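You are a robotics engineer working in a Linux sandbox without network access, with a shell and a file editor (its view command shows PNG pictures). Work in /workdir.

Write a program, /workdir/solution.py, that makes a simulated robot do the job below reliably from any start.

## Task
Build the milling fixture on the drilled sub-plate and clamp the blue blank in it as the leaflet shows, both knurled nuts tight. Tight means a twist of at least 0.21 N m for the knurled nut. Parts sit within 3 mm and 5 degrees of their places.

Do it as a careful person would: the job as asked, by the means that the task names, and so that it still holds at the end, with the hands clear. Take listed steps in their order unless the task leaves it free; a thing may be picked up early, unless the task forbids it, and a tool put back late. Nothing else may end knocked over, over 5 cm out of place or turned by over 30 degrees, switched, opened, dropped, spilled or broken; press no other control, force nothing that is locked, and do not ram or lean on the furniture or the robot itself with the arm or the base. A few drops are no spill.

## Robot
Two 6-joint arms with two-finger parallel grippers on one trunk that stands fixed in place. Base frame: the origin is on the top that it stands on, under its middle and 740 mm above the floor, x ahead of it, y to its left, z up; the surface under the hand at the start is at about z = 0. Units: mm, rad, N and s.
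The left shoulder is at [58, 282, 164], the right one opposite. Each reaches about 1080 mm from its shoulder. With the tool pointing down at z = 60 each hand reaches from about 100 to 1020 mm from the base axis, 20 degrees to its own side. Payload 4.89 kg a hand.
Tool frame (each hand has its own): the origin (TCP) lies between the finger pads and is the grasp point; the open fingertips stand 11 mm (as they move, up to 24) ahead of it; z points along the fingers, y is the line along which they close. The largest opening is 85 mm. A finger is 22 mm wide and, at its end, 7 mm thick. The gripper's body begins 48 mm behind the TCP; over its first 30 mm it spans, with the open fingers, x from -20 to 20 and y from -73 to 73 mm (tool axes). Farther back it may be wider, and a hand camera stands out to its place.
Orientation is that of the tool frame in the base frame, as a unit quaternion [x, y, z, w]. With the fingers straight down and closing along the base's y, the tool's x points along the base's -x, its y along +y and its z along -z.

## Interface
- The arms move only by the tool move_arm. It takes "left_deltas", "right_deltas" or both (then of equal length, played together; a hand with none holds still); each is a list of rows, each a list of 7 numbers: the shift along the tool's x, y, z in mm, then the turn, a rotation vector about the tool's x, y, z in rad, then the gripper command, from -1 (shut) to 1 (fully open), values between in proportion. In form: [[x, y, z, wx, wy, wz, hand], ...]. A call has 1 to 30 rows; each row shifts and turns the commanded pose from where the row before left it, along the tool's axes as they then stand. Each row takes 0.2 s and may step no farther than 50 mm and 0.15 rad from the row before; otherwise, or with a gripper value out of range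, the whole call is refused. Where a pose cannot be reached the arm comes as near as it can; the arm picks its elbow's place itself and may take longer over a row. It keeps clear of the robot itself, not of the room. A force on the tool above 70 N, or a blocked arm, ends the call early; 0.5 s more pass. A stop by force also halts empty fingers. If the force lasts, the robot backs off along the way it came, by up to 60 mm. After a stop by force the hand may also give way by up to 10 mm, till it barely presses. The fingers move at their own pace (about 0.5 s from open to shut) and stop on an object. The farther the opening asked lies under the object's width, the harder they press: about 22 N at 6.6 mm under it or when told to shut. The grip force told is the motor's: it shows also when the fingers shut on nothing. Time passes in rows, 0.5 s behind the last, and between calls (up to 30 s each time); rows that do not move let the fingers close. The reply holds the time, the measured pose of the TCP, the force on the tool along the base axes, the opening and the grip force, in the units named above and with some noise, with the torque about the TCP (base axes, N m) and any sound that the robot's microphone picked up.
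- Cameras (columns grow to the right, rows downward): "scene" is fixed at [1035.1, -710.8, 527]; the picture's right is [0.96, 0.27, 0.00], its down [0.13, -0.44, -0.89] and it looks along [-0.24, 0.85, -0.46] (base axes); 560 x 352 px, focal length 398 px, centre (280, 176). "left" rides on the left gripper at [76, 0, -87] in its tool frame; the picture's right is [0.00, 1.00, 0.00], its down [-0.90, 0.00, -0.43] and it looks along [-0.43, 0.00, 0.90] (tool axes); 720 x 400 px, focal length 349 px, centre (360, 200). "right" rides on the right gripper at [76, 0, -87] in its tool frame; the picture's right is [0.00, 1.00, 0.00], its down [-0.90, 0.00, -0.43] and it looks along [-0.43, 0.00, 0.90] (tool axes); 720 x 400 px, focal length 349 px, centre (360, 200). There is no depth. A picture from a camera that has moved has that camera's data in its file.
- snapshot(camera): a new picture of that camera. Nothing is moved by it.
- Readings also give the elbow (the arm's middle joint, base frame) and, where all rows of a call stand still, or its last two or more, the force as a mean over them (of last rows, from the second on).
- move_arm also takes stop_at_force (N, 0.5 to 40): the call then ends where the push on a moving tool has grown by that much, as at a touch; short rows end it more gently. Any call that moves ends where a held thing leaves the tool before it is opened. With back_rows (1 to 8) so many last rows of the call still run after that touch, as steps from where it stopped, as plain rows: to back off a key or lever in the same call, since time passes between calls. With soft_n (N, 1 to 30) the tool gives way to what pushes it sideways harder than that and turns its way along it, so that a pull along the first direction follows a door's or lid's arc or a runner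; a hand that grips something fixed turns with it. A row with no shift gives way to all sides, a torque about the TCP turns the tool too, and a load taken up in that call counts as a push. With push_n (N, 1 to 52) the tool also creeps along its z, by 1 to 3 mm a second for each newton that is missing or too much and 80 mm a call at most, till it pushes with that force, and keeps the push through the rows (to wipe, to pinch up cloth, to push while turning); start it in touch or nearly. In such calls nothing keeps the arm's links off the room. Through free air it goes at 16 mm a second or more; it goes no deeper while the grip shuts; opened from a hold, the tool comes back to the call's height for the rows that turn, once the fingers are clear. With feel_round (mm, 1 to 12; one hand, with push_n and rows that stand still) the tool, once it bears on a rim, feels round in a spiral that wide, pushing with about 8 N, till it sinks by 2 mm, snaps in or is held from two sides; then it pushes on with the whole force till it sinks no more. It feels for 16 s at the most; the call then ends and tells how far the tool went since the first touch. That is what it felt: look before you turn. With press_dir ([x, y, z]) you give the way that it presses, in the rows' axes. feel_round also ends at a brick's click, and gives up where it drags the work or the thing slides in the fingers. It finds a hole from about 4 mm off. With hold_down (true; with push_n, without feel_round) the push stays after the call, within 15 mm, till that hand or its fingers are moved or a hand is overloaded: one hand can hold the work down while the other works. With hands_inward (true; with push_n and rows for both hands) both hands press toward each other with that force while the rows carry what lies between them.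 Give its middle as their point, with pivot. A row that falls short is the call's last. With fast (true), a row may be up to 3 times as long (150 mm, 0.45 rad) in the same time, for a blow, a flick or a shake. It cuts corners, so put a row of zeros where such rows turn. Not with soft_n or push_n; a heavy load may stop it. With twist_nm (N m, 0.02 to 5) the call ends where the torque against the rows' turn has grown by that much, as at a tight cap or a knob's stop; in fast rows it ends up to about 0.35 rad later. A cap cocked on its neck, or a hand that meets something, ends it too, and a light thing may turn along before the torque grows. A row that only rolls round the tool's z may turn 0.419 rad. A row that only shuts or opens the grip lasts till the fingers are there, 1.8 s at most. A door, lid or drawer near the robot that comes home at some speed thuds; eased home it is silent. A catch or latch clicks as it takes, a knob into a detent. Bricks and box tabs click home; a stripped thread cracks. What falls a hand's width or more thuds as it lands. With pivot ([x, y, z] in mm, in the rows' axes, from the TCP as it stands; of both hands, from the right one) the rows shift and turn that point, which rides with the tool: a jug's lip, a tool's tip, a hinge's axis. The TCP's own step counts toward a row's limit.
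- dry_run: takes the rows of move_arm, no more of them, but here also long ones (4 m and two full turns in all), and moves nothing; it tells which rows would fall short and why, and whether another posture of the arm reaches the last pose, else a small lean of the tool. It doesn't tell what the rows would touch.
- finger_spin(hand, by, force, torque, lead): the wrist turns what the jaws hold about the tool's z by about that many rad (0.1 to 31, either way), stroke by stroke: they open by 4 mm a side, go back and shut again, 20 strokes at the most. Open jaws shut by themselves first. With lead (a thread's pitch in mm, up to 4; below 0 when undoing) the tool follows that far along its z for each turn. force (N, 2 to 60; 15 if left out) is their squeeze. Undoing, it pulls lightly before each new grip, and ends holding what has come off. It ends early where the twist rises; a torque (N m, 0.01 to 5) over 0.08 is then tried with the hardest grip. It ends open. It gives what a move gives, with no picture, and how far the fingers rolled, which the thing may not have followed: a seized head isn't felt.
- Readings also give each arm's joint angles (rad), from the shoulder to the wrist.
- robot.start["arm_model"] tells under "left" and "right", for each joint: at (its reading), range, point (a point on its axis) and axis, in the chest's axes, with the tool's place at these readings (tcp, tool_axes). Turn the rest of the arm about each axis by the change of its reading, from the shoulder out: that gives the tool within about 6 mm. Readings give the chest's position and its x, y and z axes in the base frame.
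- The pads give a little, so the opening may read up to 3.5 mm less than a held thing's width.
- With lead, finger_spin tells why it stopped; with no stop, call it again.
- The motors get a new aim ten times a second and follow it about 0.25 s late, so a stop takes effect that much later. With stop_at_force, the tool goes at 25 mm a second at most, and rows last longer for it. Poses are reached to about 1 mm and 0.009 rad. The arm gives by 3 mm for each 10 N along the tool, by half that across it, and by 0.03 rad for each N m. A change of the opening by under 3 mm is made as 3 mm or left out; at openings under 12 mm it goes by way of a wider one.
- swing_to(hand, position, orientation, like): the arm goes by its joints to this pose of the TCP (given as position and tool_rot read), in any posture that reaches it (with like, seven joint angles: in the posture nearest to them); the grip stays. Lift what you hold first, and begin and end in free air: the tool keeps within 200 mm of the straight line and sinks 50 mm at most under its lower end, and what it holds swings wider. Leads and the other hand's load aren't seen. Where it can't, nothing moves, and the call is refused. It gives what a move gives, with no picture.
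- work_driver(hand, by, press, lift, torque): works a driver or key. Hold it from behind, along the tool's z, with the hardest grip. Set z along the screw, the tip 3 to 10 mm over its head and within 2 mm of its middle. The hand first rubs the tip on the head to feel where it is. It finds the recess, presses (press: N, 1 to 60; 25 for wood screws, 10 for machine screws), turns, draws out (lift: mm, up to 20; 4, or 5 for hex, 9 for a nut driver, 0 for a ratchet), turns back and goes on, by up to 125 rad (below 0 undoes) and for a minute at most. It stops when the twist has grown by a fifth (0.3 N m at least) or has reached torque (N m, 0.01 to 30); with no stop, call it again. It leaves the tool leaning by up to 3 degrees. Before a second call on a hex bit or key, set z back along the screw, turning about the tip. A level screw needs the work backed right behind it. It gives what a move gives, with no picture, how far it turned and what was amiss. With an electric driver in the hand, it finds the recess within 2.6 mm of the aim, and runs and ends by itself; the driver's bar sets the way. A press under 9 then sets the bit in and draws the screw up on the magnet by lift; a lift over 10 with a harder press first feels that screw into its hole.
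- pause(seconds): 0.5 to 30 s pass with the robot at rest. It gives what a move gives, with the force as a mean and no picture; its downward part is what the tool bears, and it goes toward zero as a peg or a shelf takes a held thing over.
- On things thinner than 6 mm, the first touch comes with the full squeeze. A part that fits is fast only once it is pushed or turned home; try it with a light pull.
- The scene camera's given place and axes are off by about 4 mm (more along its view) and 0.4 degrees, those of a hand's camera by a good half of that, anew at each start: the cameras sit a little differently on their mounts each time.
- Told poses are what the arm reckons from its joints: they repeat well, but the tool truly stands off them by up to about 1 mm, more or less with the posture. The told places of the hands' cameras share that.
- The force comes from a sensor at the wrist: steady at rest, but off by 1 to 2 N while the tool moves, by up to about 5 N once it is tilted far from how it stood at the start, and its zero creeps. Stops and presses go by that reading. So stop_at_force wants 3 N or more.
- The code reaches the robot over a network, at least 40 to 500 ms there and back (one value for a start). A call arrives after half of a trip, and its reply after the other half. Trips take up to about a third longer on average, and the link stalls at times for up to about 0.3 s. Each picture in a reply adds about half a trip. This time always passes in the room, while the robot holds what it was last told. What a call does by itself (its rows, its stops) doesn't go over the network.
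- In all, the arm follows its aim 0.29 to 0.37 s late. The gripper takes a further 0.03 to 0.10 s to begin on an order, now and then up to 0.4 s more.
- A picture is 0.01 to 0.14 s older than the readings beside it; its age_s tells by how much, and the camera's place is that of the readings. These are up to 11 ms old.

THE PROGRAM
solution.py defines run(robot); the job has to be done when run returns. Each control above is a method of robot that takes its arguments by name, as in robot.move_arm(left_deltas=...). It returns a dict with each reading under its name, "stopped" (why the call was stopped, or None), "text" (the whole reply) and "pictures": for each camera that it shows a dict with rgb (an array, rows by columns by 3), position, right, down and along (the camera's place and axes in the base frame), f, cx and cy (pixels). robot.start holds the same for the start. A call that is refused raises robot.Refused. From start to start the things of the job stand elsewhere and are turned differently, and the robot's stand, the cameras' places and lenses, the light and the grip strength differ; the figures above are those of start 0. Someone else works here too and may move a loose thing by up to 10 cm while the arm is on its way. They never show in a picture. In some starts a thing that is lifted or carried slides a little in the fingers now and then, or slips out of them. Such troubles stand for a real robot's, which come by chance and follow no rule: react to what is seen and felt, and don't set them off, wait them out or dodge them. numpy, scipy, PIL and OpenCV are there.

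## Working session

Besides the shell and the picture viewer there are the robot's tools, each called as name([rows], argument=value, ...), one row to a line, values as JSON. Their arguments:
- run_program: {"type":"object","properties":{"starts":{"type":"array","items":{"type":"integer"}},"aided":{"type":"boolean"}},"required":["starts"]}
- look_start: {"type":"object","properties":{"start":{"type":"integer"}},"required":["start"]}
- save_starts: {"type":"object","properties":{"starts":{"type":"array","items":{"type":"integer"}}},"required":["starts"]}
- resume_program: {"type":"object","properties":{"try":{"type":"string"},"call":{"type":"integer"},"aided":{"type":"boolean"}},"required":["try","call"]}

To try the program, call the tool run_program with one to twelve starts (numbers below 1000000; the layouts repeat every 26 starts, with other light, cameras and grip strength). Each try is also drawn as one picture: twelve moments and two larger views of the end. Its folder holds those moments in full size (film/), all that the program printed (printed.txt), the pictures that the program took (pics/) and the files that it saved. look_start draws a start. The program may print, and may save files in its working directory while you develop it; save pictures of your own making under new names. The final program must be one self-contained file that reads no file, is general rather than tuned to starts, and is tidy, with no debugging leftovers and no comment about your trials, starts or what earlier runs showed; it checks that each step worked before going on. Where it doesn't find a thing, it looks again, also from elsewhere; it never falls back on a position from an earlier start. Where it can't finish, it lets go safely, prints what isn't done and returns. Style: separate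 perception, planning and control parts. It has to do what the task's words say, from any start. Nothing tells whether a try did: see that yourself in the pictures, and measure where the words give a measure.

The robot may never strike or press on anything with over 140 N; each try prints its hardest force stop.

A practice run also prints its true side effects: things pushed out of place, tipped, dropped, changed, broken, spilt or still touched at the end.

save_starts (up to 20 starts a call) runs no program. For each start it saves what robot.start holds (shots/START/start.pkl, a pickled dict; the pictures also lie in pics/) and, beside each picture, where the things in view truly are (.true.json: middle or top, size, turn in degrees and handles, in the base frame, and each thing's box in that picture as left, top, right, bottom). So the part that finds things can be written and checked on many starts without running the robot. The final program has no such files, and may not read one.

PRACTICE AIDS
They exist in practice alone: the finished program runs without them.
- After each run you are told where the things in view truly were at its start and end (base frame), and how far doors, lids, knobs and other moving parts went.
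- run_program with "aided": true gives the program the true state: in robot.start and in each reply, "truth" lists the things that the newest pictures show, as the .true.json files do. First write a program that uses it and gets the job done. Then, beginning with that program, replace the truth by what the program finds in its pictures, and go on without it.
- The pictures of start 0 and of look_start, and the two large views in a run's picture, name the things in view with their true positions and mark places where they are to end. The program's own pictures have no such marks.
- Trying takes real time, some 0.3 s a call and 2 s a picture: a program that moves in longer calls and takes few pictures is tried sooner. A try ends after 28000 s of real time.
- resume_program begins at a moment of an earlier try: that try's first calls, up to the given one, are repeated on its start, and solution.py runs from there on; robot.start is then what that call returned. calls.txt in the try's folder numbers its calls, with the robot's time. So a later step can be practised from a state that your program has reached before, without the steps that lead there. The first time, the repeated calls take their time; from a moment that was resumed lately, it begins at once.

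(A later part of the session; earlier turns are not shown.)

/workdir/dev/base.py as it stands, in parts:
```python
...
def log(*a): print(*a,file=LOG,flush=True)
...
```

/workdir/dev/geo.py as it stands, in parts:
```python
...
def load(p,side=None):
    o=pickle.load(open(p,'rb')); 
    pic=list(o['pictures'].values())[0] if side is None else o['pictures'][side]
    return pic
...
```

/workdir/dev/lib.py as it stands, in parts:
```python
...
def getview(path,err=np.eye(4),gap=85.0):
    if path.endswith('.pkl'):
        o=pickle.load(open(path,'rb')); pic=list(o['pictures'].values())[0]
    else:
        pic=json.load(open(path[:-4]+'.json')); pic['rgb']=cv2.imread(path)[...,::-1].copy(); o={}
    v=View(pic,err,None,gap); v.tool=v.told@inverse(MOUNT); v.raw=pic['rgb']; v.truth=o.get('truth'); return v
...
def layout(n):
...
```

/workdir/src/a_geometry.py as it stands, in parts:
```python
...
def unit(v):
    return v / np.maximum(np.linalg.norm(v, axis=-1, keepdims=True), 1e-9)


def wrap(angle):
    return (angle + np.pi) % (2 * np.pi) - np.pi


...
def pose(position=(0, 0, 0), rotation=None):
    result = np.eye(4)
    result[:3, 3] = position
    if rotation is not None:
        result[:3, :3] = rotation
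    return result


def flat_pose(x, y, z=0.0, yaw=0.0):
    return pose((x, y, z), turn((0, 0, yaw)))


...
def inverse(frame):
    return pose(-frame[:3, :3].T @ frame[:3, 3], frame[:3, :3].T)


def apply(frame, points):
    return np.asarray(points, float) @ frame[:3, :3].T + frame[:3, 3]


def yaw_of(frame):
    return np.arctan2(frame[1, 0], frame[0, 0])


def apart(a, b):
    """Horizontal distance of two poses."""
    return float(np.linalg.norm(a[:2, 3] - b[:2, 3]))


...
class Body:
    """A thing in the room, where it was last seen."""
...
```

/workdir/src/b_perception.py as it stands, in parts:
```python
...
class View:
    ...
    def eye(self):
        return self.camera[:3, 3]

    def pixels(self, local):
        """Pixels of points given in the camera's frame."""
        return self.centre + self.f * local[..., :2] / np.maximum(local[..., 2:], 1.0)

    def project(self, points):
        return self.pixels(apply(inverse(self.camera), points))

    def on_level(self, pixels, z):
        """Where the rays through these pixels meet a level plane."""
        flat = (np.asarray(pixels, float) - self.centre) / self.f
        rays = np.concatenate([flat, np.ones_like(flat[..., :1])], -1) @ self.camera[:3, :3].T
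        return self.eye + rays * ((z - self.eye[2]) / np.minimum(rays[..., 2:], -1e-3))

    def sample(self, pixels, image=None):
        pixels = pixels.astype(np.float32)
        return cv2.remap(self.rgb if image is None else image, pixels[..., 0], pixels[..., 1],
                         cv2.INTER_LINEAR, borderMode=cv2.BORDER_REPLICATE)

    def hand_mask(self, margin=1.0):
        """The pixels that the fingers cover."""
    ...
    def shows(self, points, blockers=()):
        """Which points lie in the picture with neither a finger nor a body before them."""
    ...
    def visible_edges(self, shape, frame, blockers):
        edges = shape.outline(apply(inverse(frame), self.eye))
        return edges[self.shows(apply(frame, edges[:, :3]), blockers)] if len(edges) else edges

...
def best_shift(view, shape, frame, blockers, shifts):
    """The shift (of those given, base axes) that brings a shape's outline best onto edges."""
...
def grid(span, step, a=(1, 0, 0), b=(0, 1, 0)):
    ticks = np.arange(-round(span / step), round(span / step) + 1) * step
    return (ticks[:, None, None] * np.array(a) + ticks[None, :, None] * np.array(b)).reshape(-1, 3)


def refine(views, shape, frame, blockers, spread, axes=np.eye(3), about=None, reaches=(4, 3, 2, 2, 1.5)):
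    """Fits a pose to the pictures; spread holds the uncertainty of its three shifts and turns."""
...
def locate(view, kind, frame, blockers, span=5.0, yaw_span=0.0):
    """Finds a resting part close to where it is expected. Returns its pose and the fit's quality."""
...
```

```bash
cd /workdir && cat >> src/b_perception.py <<'EOF'


def hue(rgb):
    """Red and blue against green, which shade hardly changes."""
    logs = np.log(rgb + 10.0)
    return logs[..., ::2] - logs[..., 1:2]


@dataclass
class Palette:
    """The hues of the table and of bare metal, as one camera sees them."""
    table: np.ndarray
    metal: np.ndarray

    @classmethod
    def around(cls, view, plate):
        points = grid(220, 10)
        inside = (abs(points[:, 0]) < 150) & (abs(points[:, 1]) < 55)
        beside = (abs(points[:, 1]) > 85) & (abs(points[:, 1]) < 130)
        samples = [apply(plate, points[beside]), apply(plate, points[inside] + PLATE_TOP * UP)]
        return cls(*(np.median(hue(view.sample(view.project(p[view.shows(p)])[None])[0]), axis=0) for p in samples))

    def classes(self, view):
        """Masks of the pixels that are grey or warm, blue, and red."""
        hues = hue(cv2.GaussianBlur(view.rgb, (0, 0), 0.8))
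        way = self.metal - self.table
        greyness = (hues - self.table) @ way / (way @ way)
        red = hues[..., 0] - self.metal[0] > 0.45
        return greyness > 0.55, (hues[..., 1] - self.table[1] > 0.2) & (greyness < 0.3), red


def footprint(view, bodies, grow=3):
    """The pixels that these bodies cover."""
    mask = np.zeros(view.rgb.shape[:2], np.uint8)
    for body in bodies:
        for solid in body.shape.solids:
            local = apply(inverse(view.camera) @ body.pose, solid.corners)
            if local[:, 2].min() > 10:
                cv2.fillConvexPoly(mask, cv2.convexHull(view.pixels(local).clip(-2e4, 2e4).astype(np.int32)), 1)
    return cv2.dilate(mask, np.ones((2 * grow + 1,) * 2, np.uint8)) > 0


def blobs(view, mask, level):
    """The mask's patches as rectangles on a level: pose (x along the longer side), length, width."""
    mask = cv2.morphologyEx((mask & ~view.hand_mask(2.0)).astype(np.uint8), cv2.MORPH_OPEN, np.ones((3, 3), np.uint8))
    for contour in cv2.findContours(mask, cv2.RETR_EXTERNAL, cv2.CHAIN_APPROX_SIMPLE)[0]:
        if cv2.contourArea(contour) > 25:
            centre, sides, angle = cv2.minAreaRect(view.on_level(contour[:, 0], level)[:, :2].astype(np.float32))
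            yield flat_pose(*centre, 0, deg(angle + 90 * (sides[1] > sides[0]))), max(sides), min(sides)


GOOD_FIT = 0.45


def find_loose(view, palette, fixed):
    """The blank, straps, washers and nuts that lie on the table, as (quality, Body)."""
    grey, blue, _ = palette.classes(view)
    free = ~footprint(view, fixed)
    guesses = [[("blank", frame)] for frame, length, width in blobs(view, blue & free, 12)
               if 100 < length < 190 and 35 < width < 95]
    for frame, length, width in blobs(view, grey & free, 10):
        if 62 < length < 115 and 16 < width < 50:
            guesses.append([("strap", frame), ("strap", frame @ flat_pose(0, 0, 0, np.pi))])
        elif 15 < length < 55 and width > 12:
            guesses.append([("washer", frame), ("nut", frame)])
    found = []
    for options in guesses:
        fits = [(kind, *locate(view, kind, frame, fixed, *SEARCH[kind])) for kind, frame in options]
        kind, frame, quality = max(fits, key=lambda fit: fit[2])
        if quality > GOOD_FIT:
            found.append((quality, Body(kind, frame)))
    return found


SEARCH = {"blank": (16, deg(8)), "strap": (12, deg(8)), "washer": (7, 0), "nut": (12, 0)}


def find_rack(view, palette):
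    """The red rack that holds the pegs, or None."""
    for frame, length, width in blobs(view, palette.classes(view)[2], RACK_TOP / 2):
        if 150 < length < 230 and 70 < width < 130:
            frame, quality = locate(view, "rack", frame, [], 14, deg(4))
            if quality > GOOD_FIT:
                return Body("rack", frame)
    return None


def find_pegs(view, rack, counts):
    """The pegs that stand in the rack; the more intricate kinds claim their places first."""
    tiles = [rack.pose @ pose((x, y, RACK_TOP)) for x in np.arange(-70, 71, 20) for y in (-30, -10, 10, 30)]
    found = []
    for kind in ("post", "pin", "button"):
        fits = sorted((locate(view, kind, tile, [rack], 10.0) for tile in tiles), key=lambda fit: -fit[1])
        wanted = len(found) + counts[kind]
        for frame, quality in fits:
            if len(found) < wanted and quality > GOOD_FIT and all(apart(frame, b.pose) > 25 for b in found):
                found.append(Body(kind, frame))
    return found


def find_stands(view):
    """The leaflet stands, each fitted from one of its long level edges, as (quality, Body)."""
    grey = np.clip(view.rgb.mean(2), 0, 255).astype(np.uint8)
    segments = cv2.createLineSegmentDetector().detect(grey)[0]
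    segments = np.zeros((0, 2, 2)) if segments is None else segments.reshape(-1, 2, 2)
    segments = segments[np.argsort(-np.linalg.norm(segments[:, 0] - segments[:, 1], axis=1))[:25]]
    shape, guesses = SHAPES["stand"], []
    for ends, edge in itertools.product(segments, (STAND_TOP, STAND_FOOT, -STAND_FOOT)):
        a, b = view.on_level(ends, edge[2])
        length = np.linalg.norm(b - a)
        if 110 < length < 2 * STAND_HALF_WIDTH + 25:
            slides = np.arange(-1, 1.001, 0.02)[:, None] * (STAND_HALF_WIDTH + 15 - length / 2) * unit(b - a)
            for quarter in (-1, 1):
                yaw = np.arctan2(b[1] - a[1], b[0] - a[0]) + quarter * np.pi / 2
                guesses.append(best_shift(view, shape, flat_pose(*(a + b) / 2, yaw) @ pose(-edge), [], slides))
    found = []
    for frame, _ in sorted(guesses, key=lambda guess: -guess[1])[:8]:
        for _ in range(2):
            frame, quality = refine([view], shape, frame, [], (8, 8, 1, 0, 0, 0.03), reaches=(5, 4, 3, 2))
        if len(view.visible_edges(shape, frame, [])) > 130:
            found.append((quality, Body("stand", frame)))
    return found
EOF
cat > dev/t11.py <<'EOF'
exec(open('/workdir/dev/lib.py').read())
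cal=pickle.load(open('dev/cal.pkl','rb'))
for s in (27,28,30,32,33,35,36):
    B=layout(s); vs=[getview(f'runs/004_start{s}/s{k}.pkl',cal[s] if k<8 else np.eye(4)) for k in range(10)]
    pal=Palette.around(vs[4],B[0].pose); print(s,pal)
    fixed=[b for b in B if b.kind in('plate','rack','stand')+PEGS]
    for k in (1,2,3,4):
        t=time.time(); out=[]
        for q,b in find_loose(vs[k],pal,fixed):
            n=min(B,key=lambda c:apart(c.pose,b.pose)); e=np.degrees(wrap(yaw_of(b.pose)-yaw_of(n.pose)))
            out.append(f"{b.kind[:2]}{'' if n.kind==b.kind else '!!'} q{q:.2f} d{apart(n.pose,b.pose):.1f}"+(f" y{e:.0f}" if b.kind in('strap','blank') else ''))
        print('   ',k,round(time.time()-t,1),*out,sep=' | ')
    palr=Palette.around(vs[8],B[0].pose); t=time.time()
    r=find_rack(vs[8],palr); print('    rack',r.pose[:2,3],round(np.degrees(yaw_of(r.pose)),1),[(b.kind[:2],*b.pose[:2,3].round().tolist()) for b in find_pegs(vs[9],r,dict(post=2,pin=2,button=3))],round(time.time()-t,1))
    t=time.time(); m=[b for b in B if b.kind=='stand'][0]
    print('    stand',m.pose[:2,3],round(np.degrees(yaw_of(m.pose))),[(round(q,2),*b.pose[:2,3].round().tolist(),round(np.degrees(yaw_of(b.pose)))) for q,b in find_stands(vs[0])][:5],round(time.time()-t,1))
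EOF
python3 dev/t11.py
```

```text
27 Palette(table=array([-0.28,  0.03], dtype=float32), metal=array([ 0.02, -0.  ], dtype=float32))
    | 1 | 0.6 | bl q0.74 d2.1 y-0 | wa q0.63 d2.1 | wa q0.79 d2.2 | nu q0.64 d1.7 | nu q0.67 d1.8 | st q0.72 d1.2 y0 | st q0.78 d1.7 y-0
    | 2 | 0.6 | wa q0.64 d1.2 | wa q0.72 d1.0 | nu q0.63 d0.9 | nu q0.68 d1.0 | st q0.74 d0.6 y0 | st q0.62 d1.0 y-0
    | 3 | 0.3 | bl q0.77 d0.6 y-0 | wa q0.79 d1.4 | wa q0.63 d1.0 | nu q0.74 d1.1 | nu q0.84 d0.8
    | 4 | 0.8 | bl q0.79 d1.5 y-0 | wa q0.75 d2.3 | wa q0.74 d1.4 | nu q0.60 d1.6 | nu q0.61 d1.7 | st q0.73 d0.7 y1
    rack [ 838.58 -192.28] 90.1 [('po', 813.0, -259.0), ('po', 813.0, -215.0), ('pi', 813.0, -170.0), ('pi', 813.0, -125.0), ('bu', 864.0, -215.0), ('bu', 864.0, -259.0), ('bu', 864.0, -170.0)] 1.8
    stand [565. 113.] 1 [(0.6, 564.0, 112.0, 1), (0.54, 1014.0, 126.0, -180), (0.57, 882.0, 78.0, -180), (0.61, 564.0, 103.0, 2), (0.6, 564.0, 112.0, 1)] 0.7
28 Palette(table=array([-0.26, -0.  ], dtype=float32), metal=array([ 0.05, -0.03], dtype=float32))
    | 1 | 0.6 | bl q0.67 d1.6 y0 | nu q0.54 d0.5 | wa q0.80 d0.8 | wa q0.69 d0.9 | nu q0.64 d0.3 | st q0.74 d0.5 y-0 | st q0.81 d0.5 y-0
    | 2 | 0.5 | nu q0.51 d0.8 | wa q0.82 d0.7 | wa q0.72 d0.7 | nu q0.64 d0.3 | st q0.76 d0.4 y-0 | st q0.74 d0.5 y-0
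    | 3 | 0.5 | bl q0.80 d1.1 y1 | nu q0.61 d0.7 | wa q0.78 d0.7 | wa q0.84 d0.8 | nu q0.75 d0.5 | st q0.58 d0.5 y-1
    | 4 | 0.5 | bl q0.82 d0.7 y1 | nu q0.53 d0.6 | wa q0.74 d0.9 | wa q0.70 d0.9 | nu q0.55 d0.3 | st q0.74 d0.1 y-1
    rack [ 840.82 -188.48] 90.0 [('po', 815.0, -256.0), ('po', 816.0, -211.0), ('pi', 816.0, -167.0), ('pi', 816.0, -122.0), ('bu', 866.0, -212.0), ('bu', 866.0, -256.0), ('bu', 867.0, -167.0)] 1.8
    stand [550. -20.] -12 [(0.7, 550.0, -20.0, -12), (0.7, 550.0, -20.0, -12), (0.63, 885.0, 56.0, -180), (0.55, 1016.0, 183.0, 180), (0.51, 705.0, 51.0, 168)] 0.7
30 Palette(table=array([-0.27,  0.04], dtype=float32), metal=array([0.03, 0.01], dtype=float32))
    | 1 | 0.5 | nu q0.63 d2.9 | wa q0.83 d3.3 | nu q0.69 d3.0 | wa q0.79 d2.4 | st q0.73 d2.1 y-0 | st q0.76 d1.9 y-1
    | 2 | 0.6 | bl q0.77 d3.1 y0 | nu q0.62 d3.6 | wa q0.81 d3.7 | nu q0.69 d3.6 | wa q0.77 d3.0 | st q0.73 d2.7 y-0 | st q0.81 d2.2 y-1
    | 3 | 0.5 | bl q0.80 d2.7 y-0 | nu q0.73 d3.3 | wa q0.69 d3.4 | nu q0.73 d3.0 | wa q0.75 d3.2 | st q0.63 d2.8 y-1
    | 4 | 0.7 | bl q0.81 d3.3 y-0 | wa q0.67 d3.9 | nu q0.65 d4.0 | wa q0.75 d3.3 | st q0.74 d3.4 y-1 | st q0.68 d2.5 y-0
    rack [ 842.77 -189.53] 89.7 [('po', 817.0, -256.0), ('po', 817.0, -212.0), ('pi', 817.0, -123.0), ('pi', 817.0, -168.0), ('bu', 867.0, -212.0), ('bu', 867.0, -256.0), ('bu', 867.0, -168.0)] 1.7
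    stand [551.  34.] 17 [(0.79, 369.0, -29.0, 17), (0.71, 551.0, 33.0, 17), (0.71, 551.0, 33.0, 17), (0.58, 1017.0, 166.0, -180), (0.66, 885.0, 53.0, 180)] 0.7
32 Palette(table=array([-0.33,  0.02], dtype=float32), metal=array([-0.02,  0.  ], dtype=float32))
    | 1 | 0.5 | nu q0.56 d3.1 | nu q0.67 d3.2 | wa q0.76 d2.8 | wa q0.59 d1.5 | st q0.68 d3.0 y1 | st q0.71 d2.0 y0
    | 2 | 0.6 | nu q0.57 d2.2 | nu q0.68 d2.1 | wa q0.76 d2.0 | wa q0.64 d1.3 | st q0.74 d2.3 y1 | st q0.78 d1.1 y-0
    | 3 | 0.5 | bl q0.79 d2.2 y0 | nu q0.65 d1.7 | nu q0.72 d2.0 | wa q0.70 d1.7 | wa q0.87 d1.5 | st q0.68 d1.7 y-0
    | 4 | 0.7 | bl q0.76 d1.7 y0 | nu q0.55 d1.6 | nu q0.59 d2.0 | wa q0.77 d2.3 | wa q0.77 d1.6 | st q0.69 d2.3 y0 | st q0.73 d1.6 y0
    rack [ 839.19 -191.93] 90.1 [('po', 812.0, -214.0), ('po', 813.0, -257.0), ('pi', 813.0, -126.0), ('pi', 813.0, -170.0), ('bu', 863.0, -214.0), ('bu', 863.0, -257.0), ('bu', 863.0, -170.0)] 1.8
    stand [515.  18.] -8 [(0.84, 324.0, 44.0, -8), (0.71, 515.0, 19.0, -8), (0.65, 884.0, 63.0, -180), (0.57, 1014.0, 176.0, -180)] 0.4
33 Palette(table=array([-0.29,  0.03], dtype=float32), metal=array([0., 0.], dtype=float32))
    | 1 | 0.3 | wa q0.68 d1.0 | nu q0.69 d0.3 | wa q0.81 d0.3 | nu q0.66 d0.7 | st q0.70 d0.4 y-0 | st q0.75 d0.6 y0
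    | 2 | 0.3 | wa q0.69 d0.9 | nu q0.67 d0.9 | wa q0.72 d1.1 | nu q0.66 d0.4 | st q0.77 d1.1 y-0 | st q0.59 d1.2 y-0
    | 3 | 0.1 | bl q0.80 d0.6 y1 | wa q0.82 d0.3 | nu q0.70 d0.3 | wa q0.66 d1.3 | nu q0.68 d0.2
    | 4 | 0.3 | bl q0.83 d0.4 y1 | wa q0.76 d0.4 | nu q0.61 d1.0 | wa q0.67 d0.4 | nu q0.62 d0.4 | st q0.72 d1.0 y0
    rack [ 843.43 -188.67] 89.9 [('po', 817.0, -256.0), ('po', 818.0, -212.0), ('pi', 818.0, -167.0), ('pi', 818.0, -123.0), ('bu', 868.0, -212.0), ('bu', 868.0, -256.0), ('bu', 868.0, -168.0)] 1.0
    stand [620. -17.] -2 [(0.64, 821.0, 130.0, 178), (0.67, 619.0, -17.0, -2), (0.67, 619.0, -17.0, -2), (0.64, 884.0, 60.0, 180)] 0.4
35 Palette(table=array([-0.32,  0.07], dtype=float32), metal=array([-0.01,  0.04], dtype=float32))
    | 1 | 0.4 | bl q0.79 d2.9 y0 | nu q0.63 d2.4 | wa q0.75 d2.1 | nu q0.54 d2.7 | st q0.75 d1.8 y0 | wa q0.64 d1.9 | st q0.76 d2.4 y-0
    | 2 | 0.4 | bl q0.74 d2.6 y0 | nu q0.66 d2.2 | wa q0.77 d1.3 | nu q0.56 d1.7 | st q0.77 d1.3 y0 | wa q0.69 d1.7 | st q0.80 d1.3 y-0
    | 3 | 0.3 | bl q0.78 d1.6 y0 | nu q0.73 d1.3 | wa q0.73 d1.2 | nu q0.67 d0.8 | st q0.65 d1.1 y-0 | wa q0.92 d0.6
    | 4 | 0.4 | bl q0.81 d1.4 y0 | nu q0.53 d0.2 | wa q0.78 d1.1 | nu q0.52 d0.4 | st q0.75 d0.2 y-0 | wa q0.75 d0.5 | st q0.73 d0.4 y-0
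    rack [ 842.01 -191.37] 90.1 [('po', 816.0, -257.0), ('po', 816.0, -213.0), ('pi', 816.0, -169.0), ('pi', 816.0, -125.0), ('bu', 866.0, -257.0), ('bu', 866.0, -213.0), ('bu', 866.0, -169.0)] 1.0
    stand [543.  19.] 9 [(0.67, 1178.0, -20.0, -180), (0.78, 352.0, -5.0, 9), (0.68, 543.0, 19.0, 9)] 0.4
36 Palette(table=array([-0.25,  0.01], dtype=float32), metal=array([ 0.05, -0.02], dtype=float32))
    | 1 | 0.2 | nu q0.66 d2.9 | wa q0.88 d2.2 | nu q0.64 d2.0 | wa q0.89 d1.6 | st q0.80 d1.8 y-0 | st q0.85 d1.7 y-0
    | 2 | 0.3 | nu q0.74 d2.0 | wa q0.87 d1.5 | nu q0.64 d1.1 | wa q0.86 d0.8 | st q0.81 d1.2 y-1 | st q0.85 d1.0 y-0
    | 3 | 0.4 | bl q0.88 d2.9 y-1 | nu q0.72 d1.6 | wa q0.83 d1.5 | nu q0.67 d0.4 | wa q0.89 d1.3 | st q0.68 d1.1 y-1
    | 4 | 0.4 | bl q0.84 d1.9 y-1 | wa q0.80 d0.7 | nu q0.64 d1.1 | wa q0.86 d1.0 | st q0.81 d0.6 y-1 | st q0.78 d1.2 y-0
    rack [ 836.75 -192.71] 90.2 [('po', 812.0, -259.0), ('po', 812.0, -214.0), ('pi', 811.0, -170.0), ('pi', 811.0, -126.0), ('bu', 862.0, -214.0), ('bu', 862.0, -259.0), ('bu', 862.0, -170.0)] 1.0
    stand [624.  82.] -5 [(0.59, 623.0, 82.0, -5), (0.59, 623.0, 82.0, -5), (0.6, 1013.0, 160.0, 180), (0.63, 884.0, 166.0, 180)] 0.4
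```

```bash
cd /workdir && tail -n 16 runs/011_start10/log.txt | cut -c1-420 | sed 's/hardest press of base, trunk or arm so far: 58 N//'; grep -n "stopped\|feel_round" runs/007_start0/log.txt | cut -c1-400; cat runs/006_start34/solution.py | tail -22; ls runs/009_start6 runs/010_start6 | tr '\n' ' '; tail -25 runs/010_start6/solution.py
```

```text
l go [835.4 202.1 113.9]  -> [835.4 202.1 113.9] e [ 0. -0.  2.] f [-0.1  0.1  0.5] tq [-0.05  0.05  0.01] gap 30.0 27.7 t 76.7 
[([979.0, 287.0, 9.0], -150.0, 0), ([835.0, 202.0, 96.0], -178.0, 0)]
l go [835.4 202.1 113.9] {'push_n': 6, 'feel_round': 3} -> [835.2 202.1 113.7] e [-0. -8. -0.] f [ 1.3 -0.2  1.1] tq [-0.03 -0.01 -0.03] gap 30.0 28.4 t 80.7 the left tool went since the first touch: [-0.1, 0.0, -0.1]  stopped in row 4 (left hand): it sank and bears again, or is held from two sides; the commanded pose is now the measured one
[([979.0, 287.0, 9.0], -150.0, 0), ([835.0, 202.0, 96.0], -178.0, 0)]
l go [835.2 202.1 113.7] {'push_n': 5} -> [835.2 201.7 113.5] e [-2.  3.  1.] f [-0.5  0.1  2.5] tq [0.03 0.   0.03] gap 30.0 27.9 t 82.9 
[([979.0, 287.0, 9.0], -150.0, 0), ([835.0, 202.0, 96.0], 136.0, 0)]
l go [835.2 201.7 113.5] {'push_n': 5} -> [834.7 201.6 113.2] e [-1. -2.  2.] f [-1.  -1.5  3.5] tq [-0.1   0.06  0.02] gap 30.0 28.0 t 84.9 
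[([979.0, 287.0, 9.0], -150.0, 0), ([835.0, 202.0, 96.0], 90.0, 0)]
l go [834.7 201.6 113.2] {'push_n': 5} -> [834.3 201.8 113. ] e [ 2. -0. -6.] f [-1.8 -1.6  3.3] tq [-0.04  0.05  0.01] gap 30.0 27.9 t 86.8 
[([979.0, 287.0, 9.0], -150.0, 0), ([835.0, 202.0, 96.0], 44.0, 0)]
l spin -> [834.9 202.2 111.8] e [ 2. -6. -4.] f [ 0.  -0.2  0.3] tq [ 0.02  0.03 -0.01] gap 44.7 0.0 t 116.3  fingers rolled: 6.283 strokes: 3
[([979.0, 287.0, 9.0], -150.0, 0), ([835.0, 202.0, 95.0], 45.0, 0)]
l spin -> [834.4 201.7 110.5] e [-2. -1.  4.] f [0.1 0.2 0.5] tq [-0.03  0.02 -0.03] gap 44.7 0.1 t 146.1  fingers rolled: 6.283 strokes: 3
[([979.0, 287.0, 9.0], -150.0, 0), ([835.0, 202.0, 93.0], 45.0, 0)]
l spin -> [834.9 202.7 109.1] e [-9. -5. 11.] f [-0.3  0.5  0.8] tq [-0.05 -0.03  0.01] gap 44.7 0.0 t 175.8  fingers rolled: 6.283 strokes: 3
[([979.0, 287.0, 9.0], -150.0, 0), ([835.0, 202.0, 92.0], 46.0, 0)]
24:r go [819.  52.  52.] {'stop_at_force': 4} -> [818.9  52.2  60.3] e [ 1. -1.  3.] f [ 0.7 -0.4 -0.3] tq [0.07 0.09 0.  ] gap 16.0 22.6 t 43.8 stopped in row 4 (right hand): the force on the tool changed by as much as was asked; the commanded pose now lies on the row's line, as far along as the tool got
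28:r go [820.  52.  52.] {'stop_at_force': 4} -> [819.8  52.5  60.7] e [ 0.  6. -6.] f [-0.3  0.1  0.7] tq [0.02 0.09 0.  ] gap 16.0 21.7 t 50.1 stopped in row 3 (right hand): the force on the tool changed by as much as was asked; the commanded pose now lies on the row's line, as far along as the tool got
32:r go [820.5  52.   52. ] {'stop_at_force': 4} -> [819.9  52.5  61.6] e [ 1. -1.  3.] f [-0.1  0.2  0.2] tq [-0.02  0.09  0.  ] gap 16.0 21.6 t 56.3 stopped in row 3 (right hand): the force on the tool changed by as much as was asked; the commanded pose now lies on the row's line, as far along as the tool got
36:r go [821.  52.  52.] {'stop_at_force': 4} -> [820.6  52.9  62.1] e [1. 1. 3.] f [-1.   0.1  0.4] tq [ 0.01  0.01 -0.01] gap 16.0 21.4 t 62.5 stopped in row 3 (right hand): the force on the tool changed by as much as was asked; the commanded pose now lies on the row's line, as far along as the tool got
40:r go [822.  52.  52.] {'stop_at_force': 4} -> [822.   51.8  62.6] e [ 1. -1. -6.] f [0.7 0.6 0.9] tq [-0.08  0.1   0.01] gap 16.0 22.1 t 68.7 stopped in row 3 (right hand): the force on the tool changed by as much as was asked; the commanded pose now lies on the row's line, as far along as the tool got
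48:r go [817.5  52.   52. ] {'stop_at_force': 4} -> [818.6  52.6  57.4] e [-7. -4. -6.] f [ 1.1  0.5 -0.4] tq [0.   0.06 0.  ] gap 16.0 21.7 t 81.8 stopped in row 4 (right hand): the force on the tool changed by as much as was asked; the commanded pose now lies on the row's line, as far along as the tool got
52:r go [817.  52.  52.] {'stop_at_force': 4} -> [816.4  51.7  62.4] e [-1.  7.  3.] f [0.2 0.4 0.7] tq [-0.04  0.    0.01] gap 16.0 21.5 t 88.1 stopped in row 3 (right hand): the force on the tool changed by as much as was asked; the commanded pose now lies on the row's line, as far along as the tool got
56:r go [816.  52.  52.] {'stop_at_force': 4} -> [815.6  51.5  62.4] e [ 1. -1.  3.] f [ 0.6 -0.1  0.7] tq [0.01 0.05 0.  ] gap 16.0 21.9 t 94.3 stopped in row 3 (right hand): the force on the tool changed by as much as was asked; the commanded pose now lies on the row's line, as far along as the tool got
60:r go [819.  55.  62.] {'push_n': 10, 'feel_round': 5} -> [818.8  52.   48.3] e [ 6. -3. -6.] f [0.4 0.2 0.7] tq [0.04 0.07 0.02] gap 16.0 21.2 t 108.9 the right tool went since the first touch: [-0.3, -3.4, -14.1] the right upper arm leant on something, up to 7 N stopped in row 4 (right hand): it sank and bears again, or is held from two sides; the commanded pose is now the measured one
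        return [[float(v) for v in r] for r in out]
    def go(s,p,R=None,g=None,step=45,hold=0,**kw):
        R=s.R if R is None else R
        if g is not None: s.g=g
        rows=s.rows(p,R,step)+[[0,0,0,0,0,0,s.g]]*hold
        for i in range(0,len(rows),30):
            o=s.r.move_arm(**{s.side+'_deltas':rows[i:i+30]},**kw); s.upd(o)
            if o['stopped']: break
        s.p=np.array(p,float); s.R=R
        print(s.side,'go',np.round(p,1),'->',s.mp,'err',np.round(Rot.from_matrix(s.mR@R.T).as_rotvec(),4),'f',s.f,'gap',s.gap,o['stopped'],'t',o['t'],list(o['pictures']))
        if o['stopped']: s.p=s.mp.copy(); s.R=s.mR.copy()
        return o
    def snap(s,name):
        o=s.r.snapshot(camera=s.side); pickle.dump(o,open(name+'.pkl','wb')); Image.fromarray(o['pictures'][s.side]['rgb']).save(name+'.png'); return o
def run(robot):
    L=Arm(robot,'left')
    L.go([L.p[0],L.p[1],450])
    like=[0.0,0.0,0.0,1.5,1.5,1.571,0.0]
    for p in ([500,500,450],[500,720,450],[350,600,500],[200,600,600],[540,280,450]):
        try:
            o=robot.swing_to(hand='left',position=p,orientation=[0,1,0,0],like=like); print(o['text']); break
        except robot.Refused as e: print('refused',p,e)
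runs/009_start6: calls.txt film film.png h-0.12.pkl h-0.12.png h0.15.pkl h0.15.png h0.3.pkl h0.3.png h0.pkl h0.png log.txt o.pkl o.png pics printed.txt solution.py  runs/010_start6: calls.txt film film.png h-0.12.pkl h-0.12.png h-0.25.pkl h-0.25.png h-0.35.pkl h-0.35.png h0.15.pkl h0.15.png h0.3.pkl h0.3.png h0.pkl h0.png log.txt o-0.12.pkl o-0.12.png o-0.25.pkl o-0.25.png o-0.35.pkl o-0.35.png o-0.45.pkl o-0.45.png o0.15.pkl o0.15.png o0.3.pkl o0.3.png o0.pkl o0.png pics printed.txt solution.py             d*=min(1,0.3/np.abs(d).max())
            q=np.clip(q+d,s.rng[:,0],s.rng[:,1])
        return q,False
def stand(o):
    return [(t['centre'],t['yaw'],t['tilt'],t['foot_top_z']) for t in o['truth'] if t['name']=='leaflet' and t['centre'][0]<400]
def run(robot):
    L=Arm(robot,'left'); A=Arm(robot,'right')
    lf=[t for t in robot.start['truth'] if t['name']=='leaflet' and t['centre'][0]>400][0]
    if lf['centre'][1]>150: P,O,q1s=A,L,(0.65,0.55,0.48,0.42,0.39)
    else: P,O,q1s=L,A,(0.3,0.15,0,-0.12,-0.25,-0.35,-0.45)
    K=Kin(robot.start,P.side)
    O.go([O.p[0],O.p[1],450],quiet=True); O.go([420,150 if O is L else -100,560],quiet=True)
    for y in (80,160): O.go(R=R_(y),quiet=True)
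    P.go([P.p[0],P.p[1],450],quiet=True)
    def pose(q1,q2): 
        p,R,_,_=K.fk(np.array([q1,q2,0.6,q2+0.6+0.8,1.571,0])); return p,R
    for q1 in q1s:
        P.go(*pose(q1,0.7),quiet=True); P.exact(*pose(q1,0.75))
        s0=stand(O.snap(f'o{q1}')); log(s0)
        for q2 in np.arange(0.75,1.33,0.012):
            o=P.go(*pose(q1,q2),quiet=True)
            if 'leant' in o['text'] or o['stopped'] or stand(o)!=s0:
                log('HIT',o[P.side+'_joint angles'],stand(o),[l for l in o['text'].split('\n') if 'leant' in l]); O.snap(f'h{q1}'); break
        else: log('free',o[P.side+'_joint angles'])
        P.go(*pose(q1,0.7),quiet=True)
```

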